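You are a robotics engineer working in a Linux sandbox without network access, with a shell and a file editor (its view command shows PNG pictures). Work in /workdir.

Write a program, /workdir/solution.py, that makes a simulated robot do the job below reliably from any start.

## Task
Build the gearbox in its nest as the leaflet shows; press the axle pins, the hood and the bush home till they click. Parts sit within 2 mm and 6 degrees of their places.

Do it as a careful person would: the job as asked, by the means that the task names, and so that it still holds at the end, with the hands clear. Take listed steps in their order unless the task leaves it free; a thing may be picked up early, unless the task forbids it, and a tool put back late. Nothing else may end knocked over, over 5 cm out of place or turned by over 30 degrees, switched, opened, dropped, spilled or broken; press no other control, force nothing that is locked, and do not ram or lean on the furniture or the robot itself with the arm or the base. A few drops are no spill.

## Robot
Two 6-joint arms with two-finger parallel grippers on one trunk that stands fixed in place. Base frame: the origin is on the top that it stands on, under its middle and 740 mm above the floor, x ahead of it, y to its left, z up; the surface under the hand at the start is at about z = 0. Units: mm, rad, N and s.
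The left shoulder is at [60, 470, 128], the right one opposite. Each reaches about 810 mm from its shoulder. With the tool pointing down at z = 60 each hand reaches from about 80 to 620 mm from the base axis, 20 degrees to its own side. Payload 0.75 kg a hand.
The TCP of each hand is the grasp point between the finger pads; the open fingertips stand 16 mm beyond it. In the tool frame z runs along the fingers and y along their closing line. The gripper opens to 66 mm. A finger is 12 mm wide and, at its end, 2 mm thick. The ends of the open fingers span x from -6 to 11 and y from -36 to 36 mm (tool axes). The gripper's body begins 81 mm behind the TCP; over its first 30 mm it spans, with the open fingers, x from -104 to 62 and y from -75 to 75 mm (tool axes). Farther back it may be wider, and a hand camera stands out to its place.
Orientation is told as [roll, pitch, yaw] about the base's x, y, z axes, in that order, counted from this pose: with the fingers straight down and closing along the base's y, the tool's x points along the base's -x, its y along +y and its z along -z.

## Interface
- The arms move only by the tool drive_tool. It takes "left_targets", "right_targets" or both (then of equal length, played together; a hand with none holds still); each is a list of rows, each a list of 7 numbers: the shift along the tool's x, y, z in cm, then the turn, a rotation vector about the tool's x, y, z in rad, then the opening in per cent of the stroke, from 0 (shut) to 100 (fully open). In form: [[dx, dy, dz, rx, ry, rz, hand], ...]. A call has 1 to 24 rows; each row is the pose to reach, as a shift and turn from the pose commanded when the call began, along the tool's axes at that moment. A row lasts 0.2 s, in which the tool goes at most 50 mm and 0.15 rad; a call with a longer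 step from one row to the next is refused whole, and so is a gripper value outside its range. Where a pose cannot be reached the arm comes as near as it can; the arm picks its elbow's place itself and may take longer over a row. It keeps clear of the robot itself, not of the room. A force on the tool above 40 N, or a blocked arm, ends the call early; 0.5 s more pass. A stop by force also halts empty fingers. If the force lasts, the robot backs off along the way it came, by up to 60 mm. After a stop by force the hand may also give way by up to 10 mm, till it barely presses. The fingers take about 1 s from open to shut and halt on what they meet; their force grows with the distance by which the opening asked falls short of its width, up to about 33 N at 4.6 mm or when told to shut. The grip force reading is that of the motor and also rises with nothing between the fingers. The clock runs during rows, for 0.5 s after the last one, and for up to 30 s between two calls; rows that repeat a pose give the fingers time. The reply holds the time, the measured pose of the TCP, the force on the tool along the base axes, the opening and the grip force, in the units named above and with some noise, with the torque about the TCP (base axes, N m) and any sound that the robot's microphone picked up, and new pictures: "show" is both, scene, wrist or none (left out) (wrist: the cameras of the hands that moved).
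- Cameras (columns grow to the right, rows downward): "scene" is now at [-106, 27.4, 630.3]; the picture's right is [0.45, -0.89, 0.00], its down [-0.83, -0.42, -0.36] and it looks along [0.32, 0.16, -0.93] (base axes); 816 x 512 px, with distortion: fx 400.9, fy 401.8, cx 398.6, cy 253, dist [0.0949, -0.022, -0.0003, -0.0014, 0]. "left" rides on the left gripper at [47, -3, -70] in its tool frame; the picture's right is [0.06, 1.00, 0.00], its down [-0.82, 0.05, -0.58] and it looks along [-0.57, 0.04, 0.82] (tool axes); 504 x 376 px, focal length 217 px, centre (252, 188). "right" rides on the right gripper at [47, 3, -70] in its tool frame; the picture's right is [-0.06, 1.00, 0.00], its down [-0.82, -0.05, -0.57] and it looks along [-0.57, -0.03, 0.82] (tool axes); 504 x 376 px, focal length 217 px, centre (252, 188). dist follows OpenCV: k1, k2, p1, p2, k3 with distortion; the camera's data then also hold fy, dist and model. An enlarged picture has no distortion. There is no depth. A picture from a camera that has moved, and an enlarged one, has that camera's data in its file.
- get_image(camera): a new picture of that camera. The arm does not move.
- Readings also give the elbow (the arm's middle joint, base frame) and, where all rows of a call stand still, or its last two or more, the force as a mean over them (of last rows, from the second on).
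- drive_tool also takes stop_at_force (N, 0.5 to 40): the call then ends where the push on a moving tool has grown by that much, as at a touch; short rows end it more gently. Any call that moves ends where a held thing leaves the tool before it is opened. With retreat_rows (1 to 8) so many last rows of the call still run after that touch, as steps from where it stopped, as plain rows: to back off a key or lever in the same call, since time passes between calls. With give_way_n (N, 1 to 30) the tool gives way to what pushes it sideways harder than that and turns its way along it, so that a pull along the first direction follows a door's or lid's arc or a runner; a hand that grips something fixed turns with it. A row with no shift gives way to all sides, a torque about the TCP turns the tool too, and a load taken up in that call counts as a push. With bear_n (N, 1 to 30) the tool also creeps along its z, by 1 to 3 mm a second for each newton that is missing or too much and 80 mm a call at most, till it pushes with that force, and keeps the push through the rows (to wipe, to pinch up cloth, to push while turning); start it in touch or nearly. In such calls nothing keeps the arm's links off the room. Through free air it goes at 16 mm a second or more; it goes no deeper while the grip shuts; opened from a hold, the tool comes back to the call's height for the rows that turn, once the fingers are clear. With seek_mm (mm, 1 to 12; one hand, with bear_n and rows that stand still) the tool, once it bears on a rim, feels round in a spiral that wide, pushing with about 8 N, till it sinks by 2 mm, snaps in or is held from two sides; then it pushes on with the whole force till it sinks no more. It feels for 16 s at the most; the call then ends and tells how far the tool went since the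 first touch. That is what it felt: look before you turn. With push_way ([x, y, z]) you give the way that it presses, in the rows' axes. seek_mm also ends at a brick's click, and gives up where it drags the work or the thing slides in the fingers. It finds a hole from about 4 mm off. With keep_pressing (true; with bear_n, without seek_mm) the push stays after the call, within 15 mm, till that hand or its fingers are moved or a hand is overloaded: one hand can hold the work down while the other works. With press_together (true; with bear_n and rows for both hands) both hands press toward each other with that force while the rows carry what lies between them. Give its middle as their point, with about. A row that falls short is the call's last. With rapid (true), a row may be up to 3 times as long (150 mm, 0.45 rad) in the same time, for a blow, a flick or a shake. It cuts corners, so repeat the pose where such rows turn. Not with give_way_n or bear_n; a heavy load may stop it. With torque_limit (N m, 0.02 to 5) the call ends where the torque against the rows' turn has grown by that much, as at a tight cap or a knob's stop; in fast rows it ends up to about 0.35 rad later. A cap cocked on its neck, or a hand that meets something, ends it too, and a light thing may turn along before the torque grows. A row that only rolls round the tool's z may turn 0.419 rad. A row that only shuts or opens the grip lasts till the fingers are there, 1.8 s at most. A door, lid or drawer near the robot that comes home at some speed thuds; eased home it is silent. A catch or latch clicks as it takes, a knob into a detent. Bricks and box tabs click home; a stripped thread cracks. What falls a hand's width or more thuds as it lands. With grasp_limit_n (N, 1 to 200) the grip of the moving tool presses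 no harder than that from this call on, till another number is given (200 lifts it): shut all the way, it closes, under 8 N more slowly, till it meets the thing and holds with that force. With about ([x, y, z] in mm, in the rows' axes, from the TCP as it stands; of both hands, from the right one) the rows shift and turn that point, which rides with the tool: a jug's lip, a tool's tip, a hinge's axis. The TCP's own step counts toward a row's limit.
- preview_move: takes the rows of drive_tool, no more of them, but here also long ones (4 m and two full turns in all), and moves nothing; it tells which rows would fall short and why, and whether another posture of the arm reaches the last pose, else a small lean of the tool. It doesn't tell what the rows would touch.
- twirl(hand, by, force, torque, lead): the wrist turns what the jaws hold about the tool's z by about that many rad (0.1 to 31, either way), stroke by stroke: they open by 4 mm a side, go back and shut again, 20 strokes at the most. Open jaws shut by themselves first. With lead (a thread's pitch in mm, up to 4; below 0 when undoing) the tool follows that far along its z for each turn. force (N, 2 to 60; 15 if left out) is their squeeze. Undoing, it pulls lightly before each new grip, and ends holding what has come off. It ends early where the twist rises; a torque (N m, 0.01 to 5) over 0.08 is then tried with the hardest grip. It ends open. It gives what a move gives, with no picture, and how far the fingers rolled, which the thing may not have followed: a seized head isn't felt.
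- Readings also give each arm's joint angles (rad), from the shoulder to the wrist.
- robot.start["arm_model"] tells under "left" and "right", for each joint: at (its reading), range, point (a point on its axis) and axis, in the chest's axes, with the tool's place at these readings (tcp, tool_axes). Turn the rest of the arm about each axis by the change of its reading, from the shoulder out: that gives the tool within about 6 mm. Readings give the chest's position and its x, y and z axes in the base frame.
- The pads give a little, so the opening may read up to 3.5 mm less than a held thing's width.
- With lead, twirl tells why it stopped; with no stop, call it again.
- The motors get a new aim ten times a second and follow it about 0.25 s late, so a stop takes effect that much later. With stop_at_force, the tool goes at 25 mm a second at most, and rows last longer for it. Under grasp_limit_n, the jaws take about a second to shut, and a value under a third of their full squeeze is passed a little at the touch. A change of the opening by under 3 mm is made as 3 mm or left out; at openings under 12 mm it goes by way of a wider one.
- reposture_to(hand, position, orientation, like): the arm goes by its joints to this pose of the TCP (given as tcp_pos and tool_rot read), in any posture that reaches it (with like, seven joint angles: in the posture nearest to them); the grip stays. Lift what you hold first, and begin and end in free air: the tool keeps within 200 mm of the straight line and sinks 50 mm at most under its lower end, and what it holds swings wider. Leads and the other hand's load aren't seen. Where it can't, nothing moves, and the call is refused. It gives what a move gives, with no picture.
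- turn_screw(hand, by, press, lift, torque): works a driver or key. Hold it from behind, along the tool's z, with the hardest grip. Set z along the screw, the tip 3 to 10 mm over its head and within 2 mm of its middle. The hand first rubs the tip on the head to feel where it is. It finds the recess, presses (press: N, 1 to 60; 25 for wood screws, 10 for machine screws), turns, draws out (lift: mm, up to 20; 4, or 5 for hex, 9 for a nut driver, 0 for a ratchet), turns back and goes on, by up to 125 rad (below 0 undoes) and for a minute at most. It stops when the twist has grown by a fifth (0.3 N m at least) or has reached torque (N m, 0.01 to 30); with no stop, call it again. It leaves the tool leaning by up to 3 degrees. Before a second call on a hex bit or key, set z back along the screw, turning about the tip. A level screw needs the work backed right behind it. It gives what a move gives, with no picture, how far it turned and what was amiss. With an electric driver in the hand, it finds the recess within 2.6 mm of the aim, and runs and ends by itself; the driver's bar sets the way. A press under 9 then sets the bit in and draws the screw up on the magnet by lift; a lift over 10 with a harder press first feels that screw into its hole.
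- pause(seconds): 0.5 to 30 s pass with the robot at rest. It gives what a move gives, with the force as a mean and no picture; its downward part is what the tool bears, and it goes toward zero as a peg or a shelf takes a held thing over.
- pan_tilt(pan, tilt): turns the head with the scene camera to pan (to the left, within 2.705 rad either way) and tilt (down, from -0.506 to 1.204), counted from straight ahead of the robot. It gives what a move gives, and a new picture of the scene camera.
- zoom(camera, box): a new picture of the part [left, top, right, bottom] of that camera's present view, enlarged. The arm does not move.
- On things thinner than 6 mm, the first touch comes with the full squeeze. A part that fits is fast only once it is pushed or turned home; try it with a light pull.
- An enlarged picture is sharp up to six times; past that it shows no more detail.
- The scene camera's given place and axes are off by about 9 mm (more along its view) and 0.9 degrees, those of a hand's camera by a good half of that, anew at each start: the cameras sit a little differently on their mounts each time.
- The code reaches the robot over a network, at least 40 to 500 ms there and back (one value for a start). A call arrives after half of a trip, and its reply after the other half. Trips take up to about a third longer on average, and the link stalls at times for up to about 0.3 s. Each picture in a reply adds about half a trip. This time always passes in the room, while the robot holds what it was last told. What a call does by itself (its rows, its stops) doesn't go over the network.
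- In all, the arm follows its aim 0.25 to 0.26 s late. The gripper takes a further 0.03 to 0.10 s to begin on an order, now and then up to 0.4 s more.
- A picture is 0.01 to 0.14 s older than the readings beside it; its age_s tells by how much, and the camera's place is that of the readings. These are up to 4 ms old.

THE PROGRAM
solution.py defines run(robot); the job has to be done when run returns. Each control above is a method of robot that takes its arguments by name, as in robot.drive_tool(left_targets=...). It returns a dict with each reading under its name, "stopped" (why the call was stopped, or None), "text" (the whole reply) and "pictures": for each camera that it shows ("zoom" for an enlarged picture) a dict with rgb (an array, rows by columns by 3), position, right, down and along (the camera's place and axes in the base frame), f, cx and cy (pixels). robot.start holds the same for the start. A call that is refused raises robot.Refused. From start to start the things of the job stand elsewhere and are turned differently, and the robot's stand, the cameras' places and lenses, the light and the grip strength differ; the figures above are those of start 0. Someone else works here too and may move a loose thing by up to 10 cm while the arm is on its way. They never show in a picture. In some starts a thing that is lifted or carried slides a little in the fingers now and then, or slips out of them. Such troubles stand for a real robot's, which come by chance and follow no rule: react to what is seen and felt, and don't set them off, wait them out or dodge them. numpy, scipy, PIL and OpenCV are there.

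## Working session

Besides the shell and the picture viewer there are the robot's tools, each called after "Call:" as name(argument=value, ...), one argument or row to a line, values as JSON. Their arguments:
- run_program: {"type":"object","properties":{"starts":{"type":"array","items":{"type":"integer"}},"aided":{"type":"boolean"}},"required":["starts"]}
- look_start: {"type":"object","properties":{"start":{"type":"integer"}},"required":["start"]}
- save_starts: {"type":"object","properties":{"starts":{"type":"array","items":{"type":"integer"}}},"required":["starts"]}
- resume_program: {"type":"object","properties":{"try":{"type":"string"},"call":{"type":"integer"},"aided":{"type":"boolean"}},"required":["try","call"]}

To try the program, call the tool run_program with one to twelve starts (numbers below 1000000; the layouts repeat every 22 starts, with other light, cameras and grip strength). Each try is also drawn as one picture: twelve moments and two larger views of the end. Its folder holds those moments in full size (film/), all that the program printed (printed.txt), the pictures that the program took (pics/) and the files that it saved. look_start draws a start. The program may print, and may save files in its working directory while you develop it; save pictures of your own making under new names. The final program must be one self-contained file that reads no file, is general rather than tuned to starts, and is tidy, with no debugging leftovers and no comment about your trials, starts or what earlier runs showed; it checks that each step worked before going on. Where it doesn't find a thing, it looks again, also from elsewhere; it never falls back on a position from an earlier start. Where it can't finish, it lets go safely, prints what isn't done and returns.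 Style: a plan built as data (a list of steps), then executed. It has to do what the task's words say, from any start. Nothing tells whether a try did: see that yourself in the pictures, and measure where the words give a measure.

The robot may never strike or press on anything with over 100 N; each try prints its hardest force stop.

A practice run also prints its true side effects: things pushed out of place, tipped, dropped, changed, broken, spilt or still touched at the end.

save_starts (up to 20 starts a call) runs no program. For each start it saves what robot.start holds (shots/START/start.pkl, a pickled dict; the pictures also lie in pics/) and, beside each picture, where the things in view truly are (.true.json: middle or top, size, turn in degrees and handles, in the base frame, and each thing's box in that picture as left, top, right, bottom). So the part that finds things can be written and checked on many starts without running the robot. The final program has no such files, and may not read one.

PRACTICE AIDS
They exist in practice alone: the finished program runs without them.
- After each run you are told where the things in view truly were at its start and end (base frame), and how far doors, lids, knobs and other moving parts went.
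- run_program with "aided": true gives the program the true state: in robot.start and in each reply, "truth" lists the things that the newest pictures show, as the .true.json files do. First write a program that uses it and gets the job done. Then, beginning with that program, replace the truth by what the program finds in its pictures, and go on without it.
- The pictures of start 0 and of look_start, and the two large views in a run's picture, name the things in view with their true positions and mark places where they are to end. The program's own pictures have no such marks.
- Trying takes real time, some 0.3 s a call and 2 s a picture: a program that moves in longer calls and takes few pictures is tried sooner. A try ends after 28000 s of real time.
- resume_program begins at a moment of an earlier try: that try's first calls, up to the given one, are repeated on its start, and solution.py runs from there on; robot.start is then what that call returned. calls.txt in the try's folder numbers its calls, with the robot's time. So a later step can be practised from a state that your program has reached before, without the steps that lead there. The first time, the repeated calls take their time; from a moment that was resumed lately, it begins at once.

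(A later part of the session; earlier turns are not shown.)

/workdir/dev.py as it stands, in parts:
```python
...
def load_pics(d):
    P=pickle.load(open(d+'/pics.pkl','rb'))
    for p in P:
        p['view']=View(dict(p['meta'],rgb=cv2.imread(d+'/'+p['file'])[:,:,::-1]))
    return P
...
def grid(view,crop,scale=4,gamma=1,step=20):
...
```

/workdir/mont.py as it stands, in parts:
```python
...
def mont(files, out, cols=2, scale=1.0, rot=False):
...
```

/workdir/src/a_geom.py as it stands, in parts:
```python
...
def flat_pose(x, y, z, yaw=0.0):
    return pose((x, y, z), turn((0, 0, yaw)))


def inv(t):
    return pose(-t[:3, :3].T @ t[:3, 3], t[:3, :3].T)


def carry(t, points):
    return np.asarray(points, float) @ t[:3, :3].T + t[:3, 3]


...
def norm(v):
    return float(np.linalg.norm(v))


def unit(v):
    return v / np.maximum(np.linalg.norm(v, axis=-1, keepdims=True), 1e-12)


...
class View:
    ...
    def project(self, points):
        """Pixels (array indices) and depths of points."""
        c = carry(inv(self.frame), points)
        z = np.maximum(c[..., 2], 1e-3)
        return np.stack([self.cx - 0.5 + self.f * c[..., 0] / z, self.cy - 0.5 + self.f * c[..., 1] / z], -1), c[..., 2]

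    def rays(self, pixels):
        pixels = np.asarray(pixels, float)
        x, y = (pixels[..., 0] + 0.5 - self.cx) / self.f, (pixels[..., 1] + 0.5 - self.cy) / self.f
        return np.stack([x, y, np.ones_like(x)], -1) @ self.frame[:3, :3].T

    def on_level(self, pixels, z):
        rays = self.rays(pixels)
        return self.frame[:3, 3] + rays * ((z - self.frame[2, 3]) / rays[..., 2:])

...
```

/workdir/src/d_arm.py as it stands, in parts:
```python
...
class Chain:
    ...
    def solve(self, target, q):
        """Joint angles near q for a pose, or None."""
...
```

```bash
cd /workdir && cat src/d_arm.py dev.py exp/devlog.py exp/cal3.py exp/look2.py exp/nest.py mont.py
```

```text
# ---------------------------------------------------------------- the arms

STROKE = 66.0
TCP_TO_TIP = pose((2.5, 0, 16))
JOINTS = [0, 1, 3, 4, 5, 6]
JOINT_SETS = [np.flatnonzero([(n >> j) & 1 for j in range(6)]) for n in range(1, 64)]
PLAY = np.array([4.0, 17.0, 10.0, 6.0, 5.0, 5.0]) * 1e-3
SAG = np.array([0.0, -7.0, 0.0, 8.0, 0.0, -4.0]) * 1e-3


class Blocked(Exception):
    """The arm could not get where it was sent."""


class Chain:
    """Kinematics of one arm, from the joint angles to the grip frame."""

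    def __init__(self, model, chest):
        self.rest = np.array(model["at"])[JOINTS]
        self.range = np.array(model["range"])[JOINTS]
        self.points = np.array(model["point"])[JOINTS] + chest
        self.axes = unit(np.array(model["axis"])[JOINTS])
        tool = Rotation.from_matrix(np.array(model["tool_axes"]).T).as_matrix()
        self.end = pose(np.array(model["tcp"]) + chest, tool) @ TCP_TO_TIP

    def forward(self, q):
        rot, shift = np.eye(3), np.zeros(3)
        axes, points = np.zeros((6, 3)), np.zeros((6, 3))
        for j in range(6):
            axes[j], points[j] = rot @ self.axes[j], rot @ self.points[j] + shift
            rot = rot @ turn(self.axes[j] * (q[j] - self.rest[j]))
            shift = points[j] - rot @ self.points[j]
        end = pose(shift, rot) @ self.end
        return end, np.vstack([np.cross(axes, end[:3, 3] - points).T, axes.T])

    def solve(self, target, q):
        """Joint angles near q for a pose, or None."""
        scale = np.array([1, 1, 1, 200, 200, 200.0])
        for _ in range(25):
            end, jac = self.forward(q)
            miss = gap(target, end) * scale
            if np.abs(miss).max() < 0.005:
                return q
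            jac = jac * scale[:, None]
            step = np.linalg.solve(jac.T @ jac + np.eye(6) * 4, jac.T @ miss)
            q = q + step * min(1.0, 0.4 / np.abs(step).max())
        return None


class Arm:
    """One arm, steered in joint space against the play that friction gives each joint."""

    def __init__(self, robot, side):
        self.robot, self.side = robot, side
        self.chain = Chain(robot.start["arm_model"][side], np.array(robot.start["chest position"]))
        self.offsets = np.zeros(6)
        self.mount = np.eye(4)
        self.jaws = 100.0
        self.take(robot.start)
        self.aim = self.q.copy()
        self.play = PLAY.copy()
        self.doubt = np.tile(np.diag([0.01 ** 2, 0.003 ** 2]), (6, 1, 1))

    def take(self, reply):
        self.reply = reply
        tool = Rotation.from_euler("xyz", reply[self.side + "_tool_rot"]).as_matrix() @ TOOL_DOWN
        self.read = pose(reply[self.side + "_tcp_pos"], tool) @ TCP_TO_TIP
        angles = np.array(reply[self.side + "_joint angles"])[JOINTS]
        solved = self.chain.solve(self.read, angles)
        self.q = angles if solved is None else solved
        self.opening = float(reply[self.side + "_opening"])
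        self.force = np.array(reply[self.side + "_wrist_force"], float)

    @property
    def grip(self):
        """Where the grip frame truly is, as far as the calibration tells."""
        return self.chain.forward(self.q + self.offsets)[0]

    def angles_along(self, poses):
        """Readings that put the grip at each pose in turn."""
        q, out = self.q + self.offsets, []
        for target in poses:
            q = self.chain.solve(target, q)
            if q is None or np.any(q - self.offsets < self.chain.range[:, 0]) or np.any(q - self.offsets > self.chain.range[:, 1]):
                raise Blocked("the %s hand cannot reach there" % self.side)
            out.append(q - self.offsets)
        return out

    def rows_for(self, aims, jaws):
        back = inv(self.chain.forward(self.aim)[0] @ inv(TCP_TO_TIP))
        tools = [back @ self.chain.forward(q)[0] @ inv(TCP_TO_TIP) for q in aims]
        return [[float(v) for v in np.r_[t[:3, 3] / 10, turn_of(t[:3, :3]), jaws]] for t in tools]

    def send(self, aims, **options):
        """Plays joint aims as rows; returns whether all of them ran."""
        fine, last = [], self.aim
        for aim in aims:
            step = gap(self.chain.forward(aim)[0], self.chain.forward(last)[0])
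            parts = int(max(norm(step[:3]) / 44, norm(step[3:]) / 0.14)) + 1
            fine += [last + (aim - last) * k / parts for k in range(1, parts + 1)]
            last = aim
        for first in range(0, len(fine), 24):
            batch = fine[first:first + 24]
            reply = self.robot.drive_tool(**{self.side + "_targets": self.rows_for(batch, self.jaws)}, **options)
            self.take(reply)
            self.doubt[:, 0, 0] += np.square(0.01 * np.abs(batch[-1] - self.aim).max() + 0.0004)
            self.aim = batch[-1]
            if reply["stopped"] or "out of reach" in reply["text"]:
                self.aim = self.q + SAG
                self.doubt[:] = np.diag([0.012 ** 2, 0.002 ** 2])
                return False
        return True

    def follow(self, path, hold=1, **options):
        """Leads the joints along a path of readings, each aim ahead of it by the joint's play."""
        aims, side, mark = [], np.zeros(6), self.q.copy()
        for q in path:
            moved = np.abs(q - mark) > 0.0003
            side = np.where(moved, np.sign(q - mark), side)
            mark = np.where(moved, q, mark)
            aims.append(q + SAG + self.play * side)
        before = self.q
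        if not self.send(aims + aims[-1:] * hold + [path[-1] + SAG], **options):
            return False
        for j in range(6):
            way = side[j] or np.sign(self.q[j] - before[j]) * (abs(self.q[j] - before[j]) > 0.004)
            if way:
                seen = np.array([1.0, way])
                gain = self.doubt[j] @ seen / (seen @ self.doubt[j] @ seen + 0.0012 ** 2)
                surprise = path[-1][j] - self.q[j] + self.play[j] * (side[j] - way)
                self.aim[j] -= gain[0] * surprise
                self.play[j] = np.clip(self.play[j] + gain[1] * surprise, 0.4 * PLAY[j], 2.0 * PLAY[j])
                self.doubt[j] -= np.outer(gain, seen @ self.doubt[j])
                self.doubt[j] += np.diag([0.0005 ** 2, 0.0002 ** 2])
        return True

    def line(self, target, pace=30.0, **options):
        """A straight move of the grip; pace in mm a row."""
        start = self.grip
        step = gap(target, start)
        parts = int(max(norm(step[:3]) / pace, norm(step[3:]) / 0.12)) + 1
        return self.follow(self.angles_along([nudged(start, step * k / parts) for k in range(1, parts + 1)]), **options)

    def trim(self, target, within):
        """One correction toward a pose by as few joints as will do; within is (across, upward, angle)."""
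        end, jac = self.chain.forward(self.q + self.offsets)
        scale = 1 / np.repeat(within, (2, 1, 3))
        miss, jac = gap(target, end) * scale, jac * scale[:, None]
        jolt = np.square(jac * (0.0004 + 0.05 * self.play)).sum(0)
        best, least = None, np.inf
        for joints in JOINT_SETS:
            step = np.linalg.lstsq(jac[:, joints], miss, rcond=None)[0]
            cost = np.square(miss - jac[:, joints] @ step).sum() + jolt[joints].sum()
            if cost < least:
                best, least = (joints, step), cost
        q = self.q.copy()
        q[best[0]] += best[1]
        return self.follow([q])

    def near(self, target, within):
        miss = gap(target, self.grip)
        return norm(miss[:2]) < within[0] and abs(miss[2]) < within[1] and norm(miss[3:]) < within[2]

    def settle(self, target, within=(0.5, 1.0, 0.012), tries=8):
        for _ in range(tries):
            if self.near(target, within) or not self.trim(target, within):
                break
        return self.near(target, within)

    def set_jaws(self, opening, **options):
        self.jaws = float(np.clip(100 * opening / STROKE, 0, 100))
        self.send([self.aim], **options)
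import sys, glob, pickle, json, os, time
sys.path.insert(0,'/workdir/exp')
for _f in sorted(glob.glob('/workdir/src/*.py')):
    exec(compile(open(_f).read(),_f,'exec'))
from mont import mont
from plot import plot
np.set_printoptions(suppress=True,precision=2,linewidth=170)
def load_pics(d):
    P=pickle.load(open(d+'/pics.pkl','rb'))
    for p in P:
        p['view']=View(dict(p['meta'],rgb=cv2.imread(d+'/'+p['file'])[:,:,::-1]))
    return P
def load_pic(f):
    m=json.load(open(f[:-4]+'.json')); return View(dict(m,rgb=cv2.imread(f)[:,:,::-1]))
def overlay(view,items,scale=1,gamma=1,crop=None,col=((0,0,255),(0,255,255),(255,0,255),(255,255,0)),pitch=3):
    im=view.rgb[:,:,::-1]
    if gamma!=1: im=(255*(im/255.)**gamma).astype(np.uint8)
    im=cv2.resize(im,None,fx=scale,fy=scale,interpolation=cv2.INTER_CUBIC)
    for k,(sh,T) in enumerate(items):
        e,s=edge_points(sh,T,view,pitch/scale*2,[i for j,i in enumerate(items) if j!=k],most=3000)
        if len(e)==0: continue
        px=view.project(carry(T,sh.a[e]+s[:,None]*(sh.b[e]-sh.a[e])))[0]
        for p in (px+0.5)*scale-0.5: cv2.circle(im,(int(round(p[0]*16)),int(round(p[1]*16))),10,col[k%len(col)],-1,cv2.LINE_AA,4)
    if crop: im=im[int(crop[1]*scale):int(crop[3]*scale),int(crop[0]*scale):int(crop[2]*scale)]
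    return im
def grid(view,crop,scale=4,gamma=1,step=20):
    im=view.rgb[crop[1]:crop[3],crop[0]:crop[2],::-1]
    if gamma!=1: im=(255*(im/255.)**gamma).astype(np.uint8)
    im=cv2.resize(im,None,fx=scale,fy=scale,interpolation=cv2.INTER_CUBIC)
    for u in range((crop[0]//step+1)*step,crop[2],step):
        x=int((u-crop[0]+.5)*scale); cv2.line(im,(x,0),(x,8),(0,0,255)); cv2.putText(im,str(u),(x-12,20),0,0.4,(0,0,255))
    for u in range((crop[1]//step+1)*step,crop[3],step):
        x=int((u-crop[1]+.5)*scale); cv2.line(im,(0,x),(8,x),(0,0,255)); cv2.putText(im,str(u),(10,x+4),0,0.4,(0,0,255))
    return im
def bundle(build,par,free,obs,rounds=(3,2,1.2,0.8,0.8),verbose=True,others=lambda o:()):
    """obs: list of dict(views=[..], T=pose). Fits shape parameters and every pose."""
    par=dict(par)
    for sig in rounds:
        cache={}
        def get(kw):
            key=tuple(sorted(kw.items()))
            if key not in cache:
                sh=build(**par,**kw); ds=[]
                for k in free:
                    q=dict(par); q[k]+=1e-3; s2=build(**q,**kw); ds.append(((s2.a-sh.a)/1e-3,(s2.b-sh.b)/1e-3))
                cache[key]=sh,ds
            return cache[key]
        n=len(free); H=np.eye(n)*0.5; g=np.zeros(n); keep=[]; sc=[]
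        for o in obs:
            Hp=spread(50,50,50,.3,.3,.3); gp=np.zeros(6)
            if 'prior' in o: Hp=o['prior'].copy(); gp=Hp@gap(o['T0'],o['T'])
            B=np.zeros((6,n)); tot=0;cnt=0
            for v in o['views']:
                sh,ds=get(getattr(v,'kw',{}))
                s=sig*(2 if v.f>600 and sig>1 else 1.3 if v.f>600 else 1)
                pr=Probe(sh,o['T'],v,max(4,3*s),others(o),pitch=3,most=1200)
                if not pr.count: continue
                w,m,J,b=pr.match(o['T'],s); w=w/s**2; tot+=b.sum();cnt+=pr.count
                bp=J[:,:3]@o['T'][:3,:3]
                Js=np.array([((da[pr.edge]*(1-pr.share[:,None])+db[pr.edge]*pr.share[:,None])*bp).sum(1) for da,db in ds]).T.reshape(len(w),n)
                Hp+=J.T@(J*w[:,None]); gp+=J.T@(w*m); B+=J.T@(Js*w[:,None]); H+=Js.T@(Js*w[:,None]); g+=Js.T@(w*m)
            Hi=np.linalg.inv(Hp); H-=B.T@Hi@B; g-=B.T@Hi@gp; keep.append((Hi,gp,B)); sc.append(tot/max(cnt,1)); o['score']=sc[-1]
        d=np.linalg.solve(H,g) if n else np.zeros(0)
        for k,x in zip(free,d): par[k]+=x
        for o,(Hi,gp,B) in zip(obs,keep): o['T']=nudged(o['T'],Hi@(gp-B@d))
    if verbose: print('score',np.round(np.mean(sc),3),' '.join(f'{k}={par[k]:.2f}({s:.2f})' for k,s in zip(free,np.sqrt(np.diag(np.linalg.inv(H))))))
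    return par

def tool_of(r,side): return pose(r[side+'_tcp_pos'],Rotation.from_euler('xyz',r[side+'_tool_rot']).as_matrix()@TOOL_DOWN)


import pickle, time
LOG=[];PICS=[]
def strip(r):
    o={k:v for k,v in r.items() if k!='pictures'}
    o['pictures']={c:{a:b for a,b in p.items() if a!='rgb'} for c,p in (r.get('pictures') or {}).items()}
    return o
_out=open('out.txt','w')
def say(*a):
    print(*[np.round(x,2) if isinstance(x,(np.ndarray,float)) else x for x in a],file=_out,flush=True)
np.set_printoptions(suppress=True,linewidth=200)
DEG=np.array([1,1,1,57.3,57.3,57.3])
def keep(r,tag,**more):
    for c,p in r['pictures'].items():
        n=len(PICS); cv2.imwrite(f'p{n:03d}_{tag}.png',p['rgb'][:,:,::-1])
        PICS.append(dict(file=f'p{n:03d}_{tag}.png',cam=c,tag=tag,meta={a:b for a,b in p.items() if a!='rgb'},r=strip(r),log=len(LOG),**more))
def save():
    pickle.dump(LOG,open('log.pkl','wb')); pickle.dump(PICS,open('pics.pkl','wb'))
CAL={'right': {'dq': [0.0159, 0.0058, -0.0014, 0.026600000000000002, -0.0134, 0.013699999999999999], 'cam': [[-0.06087587753073086, -0.8182641760290175, -0.5716098894896914, 36.38295377264046], [0.9981380685019334, -0.04771823302743303, -0.03799166282185609, 4.3403829655681365], [0.0038110027674439543, -0.5728583668449759, 0.8196455134956898, -66.94827902614837], [0.0, 0.0, 0.0, 1.0]]}, 'left': {'dq': [0.052, 0.0064, -0.0039, -0.1183, 0.034, 0.026199999999999998], 'cam': [[0.0568879736195815, -0.8162530581752061, -0.574886687510749, 48.06273490133204], [0.9983763161814628, 0.044829609174477224, 0.03514309931120463, -6.903599051534438], [-0.002913716765809095, -0.575952473005271, 0.8174779869169084, -63.55305833367363], [0.0, 0.0, 0.0, 1.0]]}}
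class Eye(Arm):
    def __init__(s,robot,side):
        super().__init__(robot,side); s.offsets=np.array(CAL[side]['dq']); s.mount=inv(TCP_TO_TIP)@np.array(CAL[side]['cam'])
    def view(s,target,yaw,lean,d,up=0.0):
        R=turn((0,0,np.radians(yaw)))@turn((0,-np.radians(lean),0))@TOOL_DOWN
        ray=s.mount[:3,:3]@np.array([0,-np.sin(up),np.cos(up)])
        T=pose(np.array(target)-R@(s.mount[:3,3]+ray*d),R)
        if norm(T[:2,3]-s.grip[:2,3])>50 and s.grip[2,3]<70: s.line(nudged(s.grip,np.r_[0,0,45,0,0,0]))
        hi=T.copy(); hi[2,3]=max(hi[2,3]+25,min(s.grip[2,3],100)); 
        try: a=s.line(hi); b=s.line(T)
        except Blocked: a=b=None
        say('view',a,b,gap(T,s.grip)*DEG)
    def shot(s,pt,z,tag):
        C=s.grip@s.mount; c=carry(inv(C),pt); u,v=252+216.9*c[0]/c[2],188+216.9*c[1]/c[2]
        w,h=504/z,376/z; l=int(np.clip(u-w/2,0,504-w)); t=int(np.clip(v-h/2,0,376-h))
        keep(s.robot.zoom(camera=s.side,box=[l,t,int(l+w),int(t+h)]),tag,frame=C,side=s.side,q=s.q)
    def full(s,tag):
        keep(s.robot.get_image(camera=s.side),tag,frame=s.grip@s.mount,side=s.side,q=s.q)
def along(c,yaw,x,y=0): a=np.radians(yaw); return np.array(c)+[x*np.cos(a)-y*np.sin(a),x*np.sin(a)+y*np.cos(a),0]
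def down(x,y,z,yaw): return pose((x,y,z),turn((0,0,np.radians(yaw)))@TOOL_DOWN)
from dev import *
def nest(L=184,y0=-52,y1=39,t=5,r=5,ol=74,ow=37,il=66.5,iw=29.5,h=13,c=3,ch=3,g=14,lx=35,ly0=-50,ly1=-40):
    s=Shape()
    o=oblong(L,y1-y0,r,0,(y0+y1)/2)
    s.loft([(o,0),(o,t)],GREY,mute=(0,))
    for sg in (1,-1):
        sec=[(ol,ow,t),(ol,ow,h),(il+c,iw+c,h),(il,iw,h-ch),(il,iw,t)][::-1]
        lv=[[(g,-b,z) for a,b,z in sec],[(a,-b,z) for a,b,z in sec],[(a,b,z) for a,b,z in sec],[(g,b,z) for a,b,z in sec]]
        s.loft([(np.array(l)*[sg,sg,1],None) for l in lv],BLUE,crease=0.9,mute=(1,2))
    s.decal(oblong(2*lx,ly1-ly0,0,0,(ly0+ly1)/2),t,YELLOW)
    return s.done()
def cover(opening):
    return finger_shape(opening,70)
if __name__=='__main__':
    P=load_pics('runs/007_start3')
    obs=[]
    par=dict(L=184,y0=-52,y1=39,t=5,r=5,ol=74,ow=37,il=66.5,iw=29.5,h=13,c=3,ch=3,g=14,lx=35,ly0=-50,ly1=-40)
    sh=nest(**par)
    for side in('right','left'):
        f=[p for p in P if p['tag']==side+'_fin100'][0]; v=f['view']; M=inv(tool_of(f['r'],side))@v.read; v.frame=M
        fs=finger_shape(66); T0=pose((2.5,0,16))
        c=sweep(fs,[T0],lattice(np.eye(3),(18,18,18),(1.5,1.5,1.5)),v,3)
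        G=inv(M)@max((refine(fs,T,[v],spread(9,9,9,.01,.01,.01),3,anchor=T0) for T in c),key=lambda f:f.score).pose
        print(np.std([gap(inv(tool_of(p['r'],side))@p['view'].read,M) for p in P if p['tag']==side+'_nest'],0)*[1,1,1,1e3,1e3,1e3])
        for p in P:
            if p['tag']==side+'_nest':
                v=p['view']; v.frame=v.read@inv(G)@inv(inv(M)@T0)@np.eye(4) if 0 else v.read@inv(M)@T0@inv(G)
                v.covers=[(cover(66),v.frame@G)]
                N0=flat_pose(119,13.7,0,np.pi/2)
                starts=[nudged(N0,np.r_[0,0,z,0,0,a]) for z in(-12,0,12) for a in(-.08,-.04,0,.04,.08)]
                c=sweep(sh,starts,lattice(np.eye(3)[:2],(30,30),(2,2)),v,5,4)
                ft=max((refine(sh,T,[v],spread(20,20,20,.08,.08,.08),8) for T in c),key=lambda f:f.score)
                obs.append(dict(views=[v],T=ft.pose,p=p,side=side,G=G))
    print(np.round([refine(sh,o['T'],o['views'],spread(20,20,20,.08,.08,.08),1).score for o in obs],2))
    free=[k for k in par if k not in('ol','t')]
    par=bundle(nest,par,free,obs,rounds=(3,3,2,2,1.5,1.2,1,.8,.8))
    print(np.round([o['score'] for o in obs],2))
    sh=nest(**par)
    mont([overlay(o['views'][0],[(sh,o['T'])],1.5,crop=(0,0,504,300)) for o in obs[2::7]],'v/a.png',2,1)
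    pickle.dump((par,[dict(T=o['T'],frame=o['views'][0].frame,read=o['views'][0].read,r=o['p']['r'],side=o['side'],G=o['G'],score=o['score'],log=o['p']['log']) for o in obs]),open('exp/nest.pkl','wb'))
import sys, cv2, numpy as np
def mont(files, out, cols=2, scale=1.0, rot=False):
    ims=[cv2.imread(f) if isinstance(f,str) else f for f in files]
    if rot: ims=[im[::-1,::-1] for im in ims]
    h=max(i.shape[0] for i in ims); w=max(i.shape[1] for i in ims)
    rows=(len(ims)+cols-1)//cols
    M=np.zeros((rows*h,cols*w,3),np.uint8)
    for k,im in enumerate(ims):
        im=im.copy()
        if isinstance(files[k],str): cv2.putText(im,files[k].split('/')[-1][:-4],(4,16),0,0.55,(255,0,255),2)
        M[(k//cols)*h:(k//cols)*h+im.shape[0],(k%cols)*w:(k%cols)*w+im.shape[1]]=im
    if scale!=1: M=cv2.resize(M,None,fx=scale,fy=scale,interpolation=cv2.INTER_AREA)
    cv2.imwrite(out,M)
if __name__=='__main__':
    mont(sys.argv[4:],sys.argv[1],int(sys.argv[2]),float(sys.argv[3]))
```

```bash
cd /workdir && ls runs/008_start3 runs/009_start3 runs/010_start3 | head -150 | tr '\n' ' '; cat exp/e4.py; python3 mont.py v/a.png 3 1 runs/010_start3/p*housing_[0-5]*.png
```

```text
runs/008_start3: calls.txt film film.png log.pkl p000_motor_0.png p001_motor_1.png p002_motor_2.png p003_motor_3.png p004_motor_4.png p005_driver_0.png p006_driver_1.png p007_driver_2.png p008_driver_3.png p009_driver_4.png p010_bush_0.png p011_bush_1.png p012_bush_2.png p013_bush_3.png p014_bush_4.png p015_outgear_0.png p016_outgear_1.png p017_outgear_2.png p018_outgear_3.png p019_outgear_4.png p020_housing_0.png p021_housing_0.png p022_housing_0.png p023_housing_0.png p024_housing_1.png p025_housing_1.png p026_housing_1.png p027_housing_1.png p028_housing_2.png p029_housing_2.png p030_housing_2.png p031_housing_2.png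 p032_housing_3.png p033_housing_3.png p034_housing_3.png p035_housing_3.png p036_housing_4.png p037_housing_4.png p038_housing_4.png p039_housing_4.png p040_housing_5.png p041_housing_5.png p042_housing_5.png p043_housing_5.png p044_nest_0.png p045_nest_0.png p046_nest_0.png p047_nest_0.png p048_nest_0.png p049_nest_0.png p050_nest_1.png p051_nest_1.png p052_nest_1.png p053_nest_1.png p054_nest_1.png p055_nest_1.png p056_nest_2.png p057_nest_2.png p058_nest_2.png p059_nest_2.png p060_nest_2.png p061_nest_2.png p062_white_0.png p063_white_1.png p064_white_2.png p065_white_3.png p066_white_4.png p067_red_0.png p068_red_3.png p069_red_4.png p070_yellow_0.png p071_yellow_3.png p072_yellow_4.png p073_pin_0.png p074_pin_0.png p075_pin_1.png p076_pin_1.png p077_pin_2.png p078_pin_2.png p079_pin_3.png p080_pin_3.png p081_pin_4.png p082_pin_4.png p083_hood_0.png p084_hood_0.png p085_hood_0.png p086_hood_0.png p087_hood_1.png p088_hood_1.png p089_hood_1.png p090_hood_1.png p091_hood_2.png p092_hood_2.png p093_hood_2.png p094_hood_2.png pics pics.pkl printed.txt solution.py  runs/009_start3: calls.txt film film.png log.pkl out.txt p000_bush_0.png p001_bush_1.png p002_bush_2.png p003_bush_3.png p004_bush_4.png p005_outgear_0.png p006_outgear_1.png p007_outgear_2.png p008_outgear_3.png pics pics.pkl printed.txt solution.py  runs/010_start3: calls.txt film film.png log.pkl out.txt p000_housing_0.png p001_housing_0.png p002_housing_0.png p003_housing_0.png p004_housing_1.png p005_housing_1.png p006_housing_1.png p007_housing_1.png p008_housing_2.png p009_housing_2.png p010_housing_2.png p011_housing_2.png p012_housing_3.png p013_housing_3.png p014_housing_3.png p015_housing_3.png p016_housing_4.png p017_housing_4.png p018_housing_4.png def run(robot):
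  try:
    L,Rr=Eye(robot,'left'),Eye(robot,'right')
    L.line(down(330,330,250,0))
    H=[64,-153,15]
    for k,(yaw,lean,d,up) in enumerate([(74,0,150,0),(164,0,160,0),(74,20,180,0),(130,22,185,0),(74,-12,150,.35),(5,0,165,0)]):
        Rr.view(H,yaw,lean,d,up); Rr.full(f'housing_{k}')
        for x in(-42,0,42): Rr.shot(along(H,-16,x),3,f'housing_{k}')
    N=[120,23,8]
    for k,(yaw,lean,d,up) in enumerate([(90,0,140,0),(170,20,165,0),(120,22,175,0)]):
        Rr.view(N,yaw,lean,d,up); Rr.full(f'nest_{k}')
        for x,y in((0,-30),(0,30),(-62,-25),(62,25),(62,-25)): Rr.shot(along(N,90,x,y),4,f'nest_{k}')
    rng=np.random.default_rng(1)
    Rr.view(N,90,0,140)
    for k in range(14):
        T=down(120+rng.uniform(-6,6),23+rng.uniform(-6,6),rng.uniform(28,50),90)
        Rr.line(T,pace=10); say('line',gap(T,Rr.grip)*DEG)
        for n in range(8):
            if Rr.near(T,(0.3,0.8,0.01)): break
            q0=Rr.q; Rr.trim(T,(0.3,0.8,0.01)); say('   ',gap(T,Rr.grip)*DEG,((Rr.q-q0)*1e3).round(0))
        Rr.full('servo'); Rr.shot(along(N,90,-20,-30),4,'servo'); Rr.shot(along(N,90,-20,30),4,'servo')
        Rr.take(robot.pause(seconds=2)); say(' rest',gap(T,Rr.grip)*DEG,Rr.play*1e3)
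  finally: save()
```

View /workdir/v/a.png

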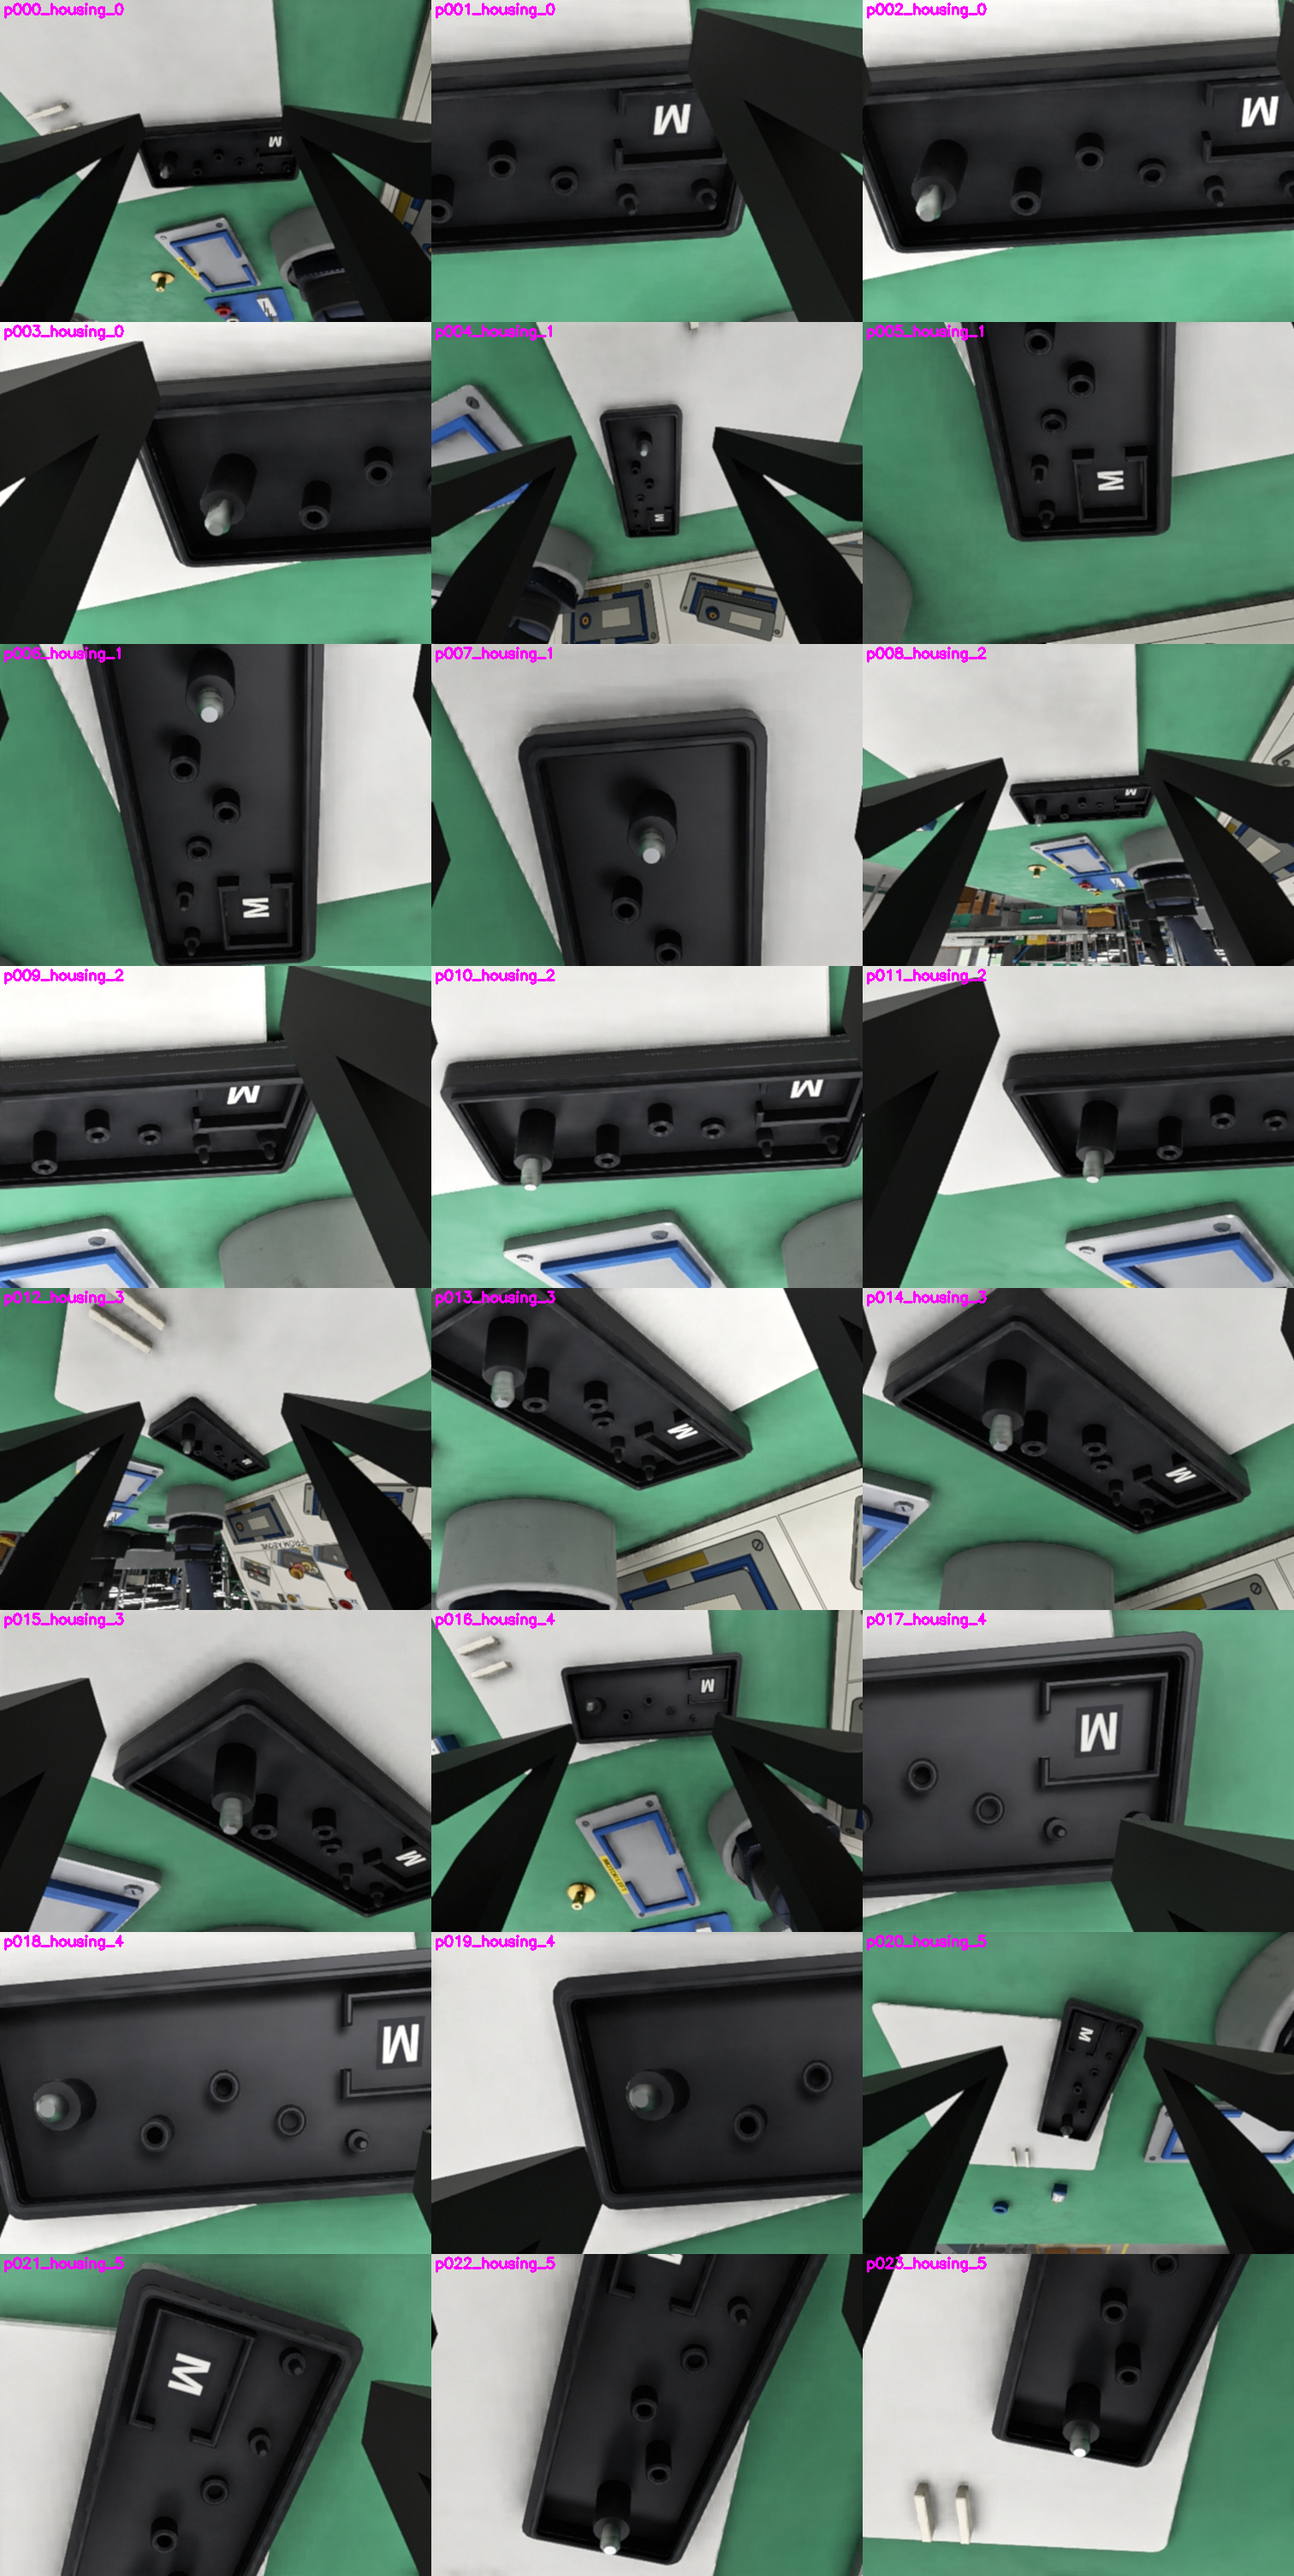

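```bash
cd /workdir && cat > exp/t.py <<'E'
from dev import *
P=load_pics('runs/010_start3')
mont([grid(P[i]['view'],(0,0,504,376),2,0.5,50) for i in (17,18,15,21)],'v/a.png',2,1)
E
python3 -c "import sys; sys.path.insert(0,'.'); exec(open('exp/t.py').read())"
```

```text
(no output)
```

View /workdir/v/a.png

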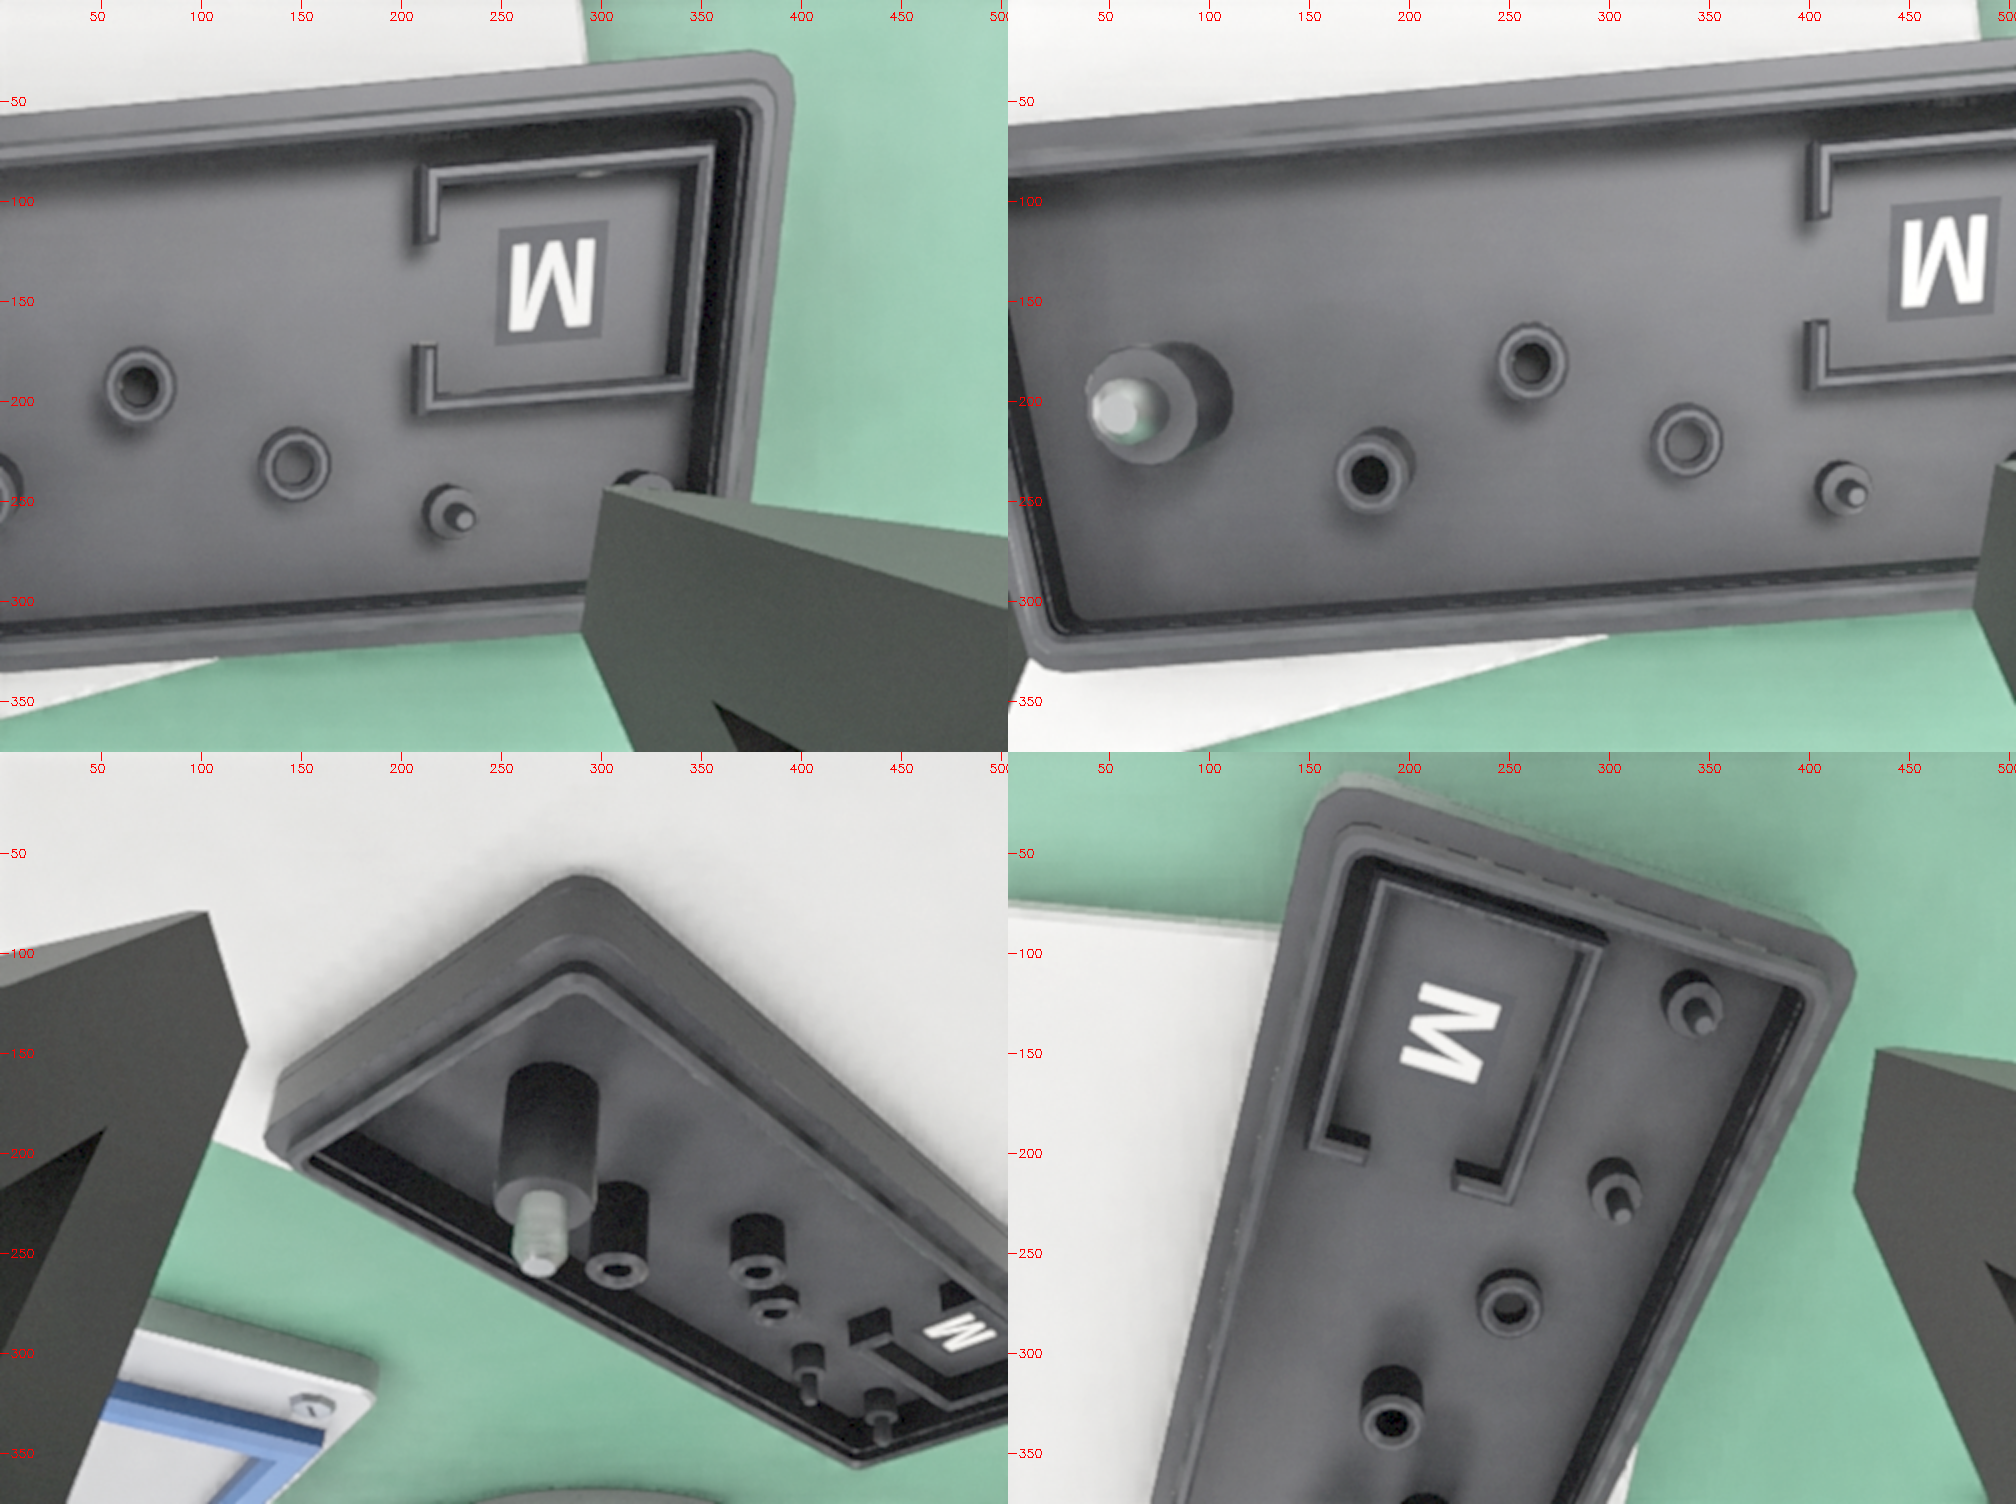

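```bash
cd /workdir && cat >> dev.py <<'E'

def calib(P):
    """give every picture its calibrated frame (zoom pictures share the pose of the full picture's camera)"""
    for p in P:
        p['view'].frame=p['frame']
    return P
def tri(P,T,*obs):
    A=np.zeros((3,3));b=np.zeros(3)
    for i,u,v in obs:
        V=P[i]['view']; d=unit(V.rays(np.array([u,v],float))); M=np.eye(3)-np.outer(d,d); A+=M; b+=M@V.frame[:3,3]
    x=np.linalg.solve(A,b)
    return carry(inv(T),x), [round(norm(P[i]['view'].project(x)[0]-[u,v]),1) for i,u,v in obs]
def lev(P,T,i,z,*uv):
    V=P[i]['view']; f=V.frame; V.frame=inv(T)@f; out=V.on_level(np.array(uv,float),z); V.frame=f; return out
E
cat > r <<'E'
#!/bin/bash
cd /workdir; PYTHONPATH=/workdir:/workdir/exp exec python3 "$@"
E
chmod +x r
cat > exp/t.py <<'E'
from dev import *
P=calib(load_pics('runs/010_start3'))
T=flat_pose(64,-153,5,np.radians(-16))
print('posttop',tri(P,T,(18,55,205),(15,269,257)))
print('postboss',tri(P,T,(18,66,202),(15,272,225)))
print('b3',tri(P,T,(18,180,237),(15,308,258)))
print('b2',tri(P,T,(18,261,181),(15,378,259),(21,192,335)))
print('b1',tri(P,T,(18,339,220),(15,387,278),(21,251,278)))
print('s1',tri(P,T,(18,424,247),(15,405,324),(21,307,232)))
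print('s2',tri(P,T,(15,441,343),(21,348,137)))
print('pocket',tri(P,T,(17,355,73),(21,186,63)),tri(P,T,(17,346,194),(21,299,97)),tri(P,T,(17,214,206),(21,251,225)),tri(P,T,(17,214,84),(21,151,198)))
print('M',lev(P,T,17,3,(249,114),(303,110),(300,168),(247,172)))
print('Mw',lev(P,T,17,3,(256,120),(297,118),(295,162),(254,166)))
print('gap',lev(P,T,17,8,(214,121),(214,172)))
E
./r exp/t.py
```

```text
Traceback (most recent call last):
  File "/workdir/exp/t.py", line 1, in <module>
    from dev import *
  File "/workdir/dev.py", line 4, in <module>
    exec(compile(open(_f).read(),_f,'exec'))
    ~~~~^^^^^^^^^^^^^^^^^^^^^^^^^^^^^^^^^^^^
  File "/workdir/src/a_geom.py", line 3, in <module>
    import cv2
ModuleNotFoundError: No module named 'cv2'
```

```bash
cd /workdir && echo $PYTHONPATH; cat > r <<'E'
#!/bin/bash
cd /workdir; PYTHONPATH=/workdir:/workdir/exp:$PYTHONPATH exec python3 "$@"
E
./r exp/t.py
```

```text
posttop (array([37.71, -1.11, 28.09]), [5.7, 4.9])
postboss (array([37.91, -1.27, 19.35]), [6.2, 5.5])
b3 (array([15.59,  7.61, 14.04]), [6.0, 4.8])
b2 (array([-2.4 , -2.34,  9.94]), [3.6, 5.9, 3.8])
b1 (array([-19.79,   7.21,   4.9 ]), [3.5, 6.2, 5.0])
s1 (array([-37.95,  13.33,  11.96]), [3.9, 5.7, 5.0])
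s2 (array([-59.85,  12.6 ,  11.35]), [4.7, 8.1])
pocket (array([-62.19, -21.43,   8.12]), [0.3, 0.3]) (array([-62.89,   2.16,   8.32]), [0.4, 0.5]) (array([-33.88,   2.72,   8.84]), [0.7, 0.7]) (array([-33.2 , -20.89,   8.78]), [0.8, 0.7])
M [[-42.09 -15.31   3.  ]
 [-53.75 -15.4    3.  ]
 [-54.06  -3.72   3.  ]
 [-42.26  -3.57   3.  ]]
Mw [[-43.68 -14.04   3.  ]
 [-52.58 -13.9    3.  ]
 [-52.85  -5.03   3.  ]
 [-43.76  -4.73   3.  ]]
gap [[-33.54 -14.15   8.  ]
 [-33.86  -4.09   8.  ]]
```

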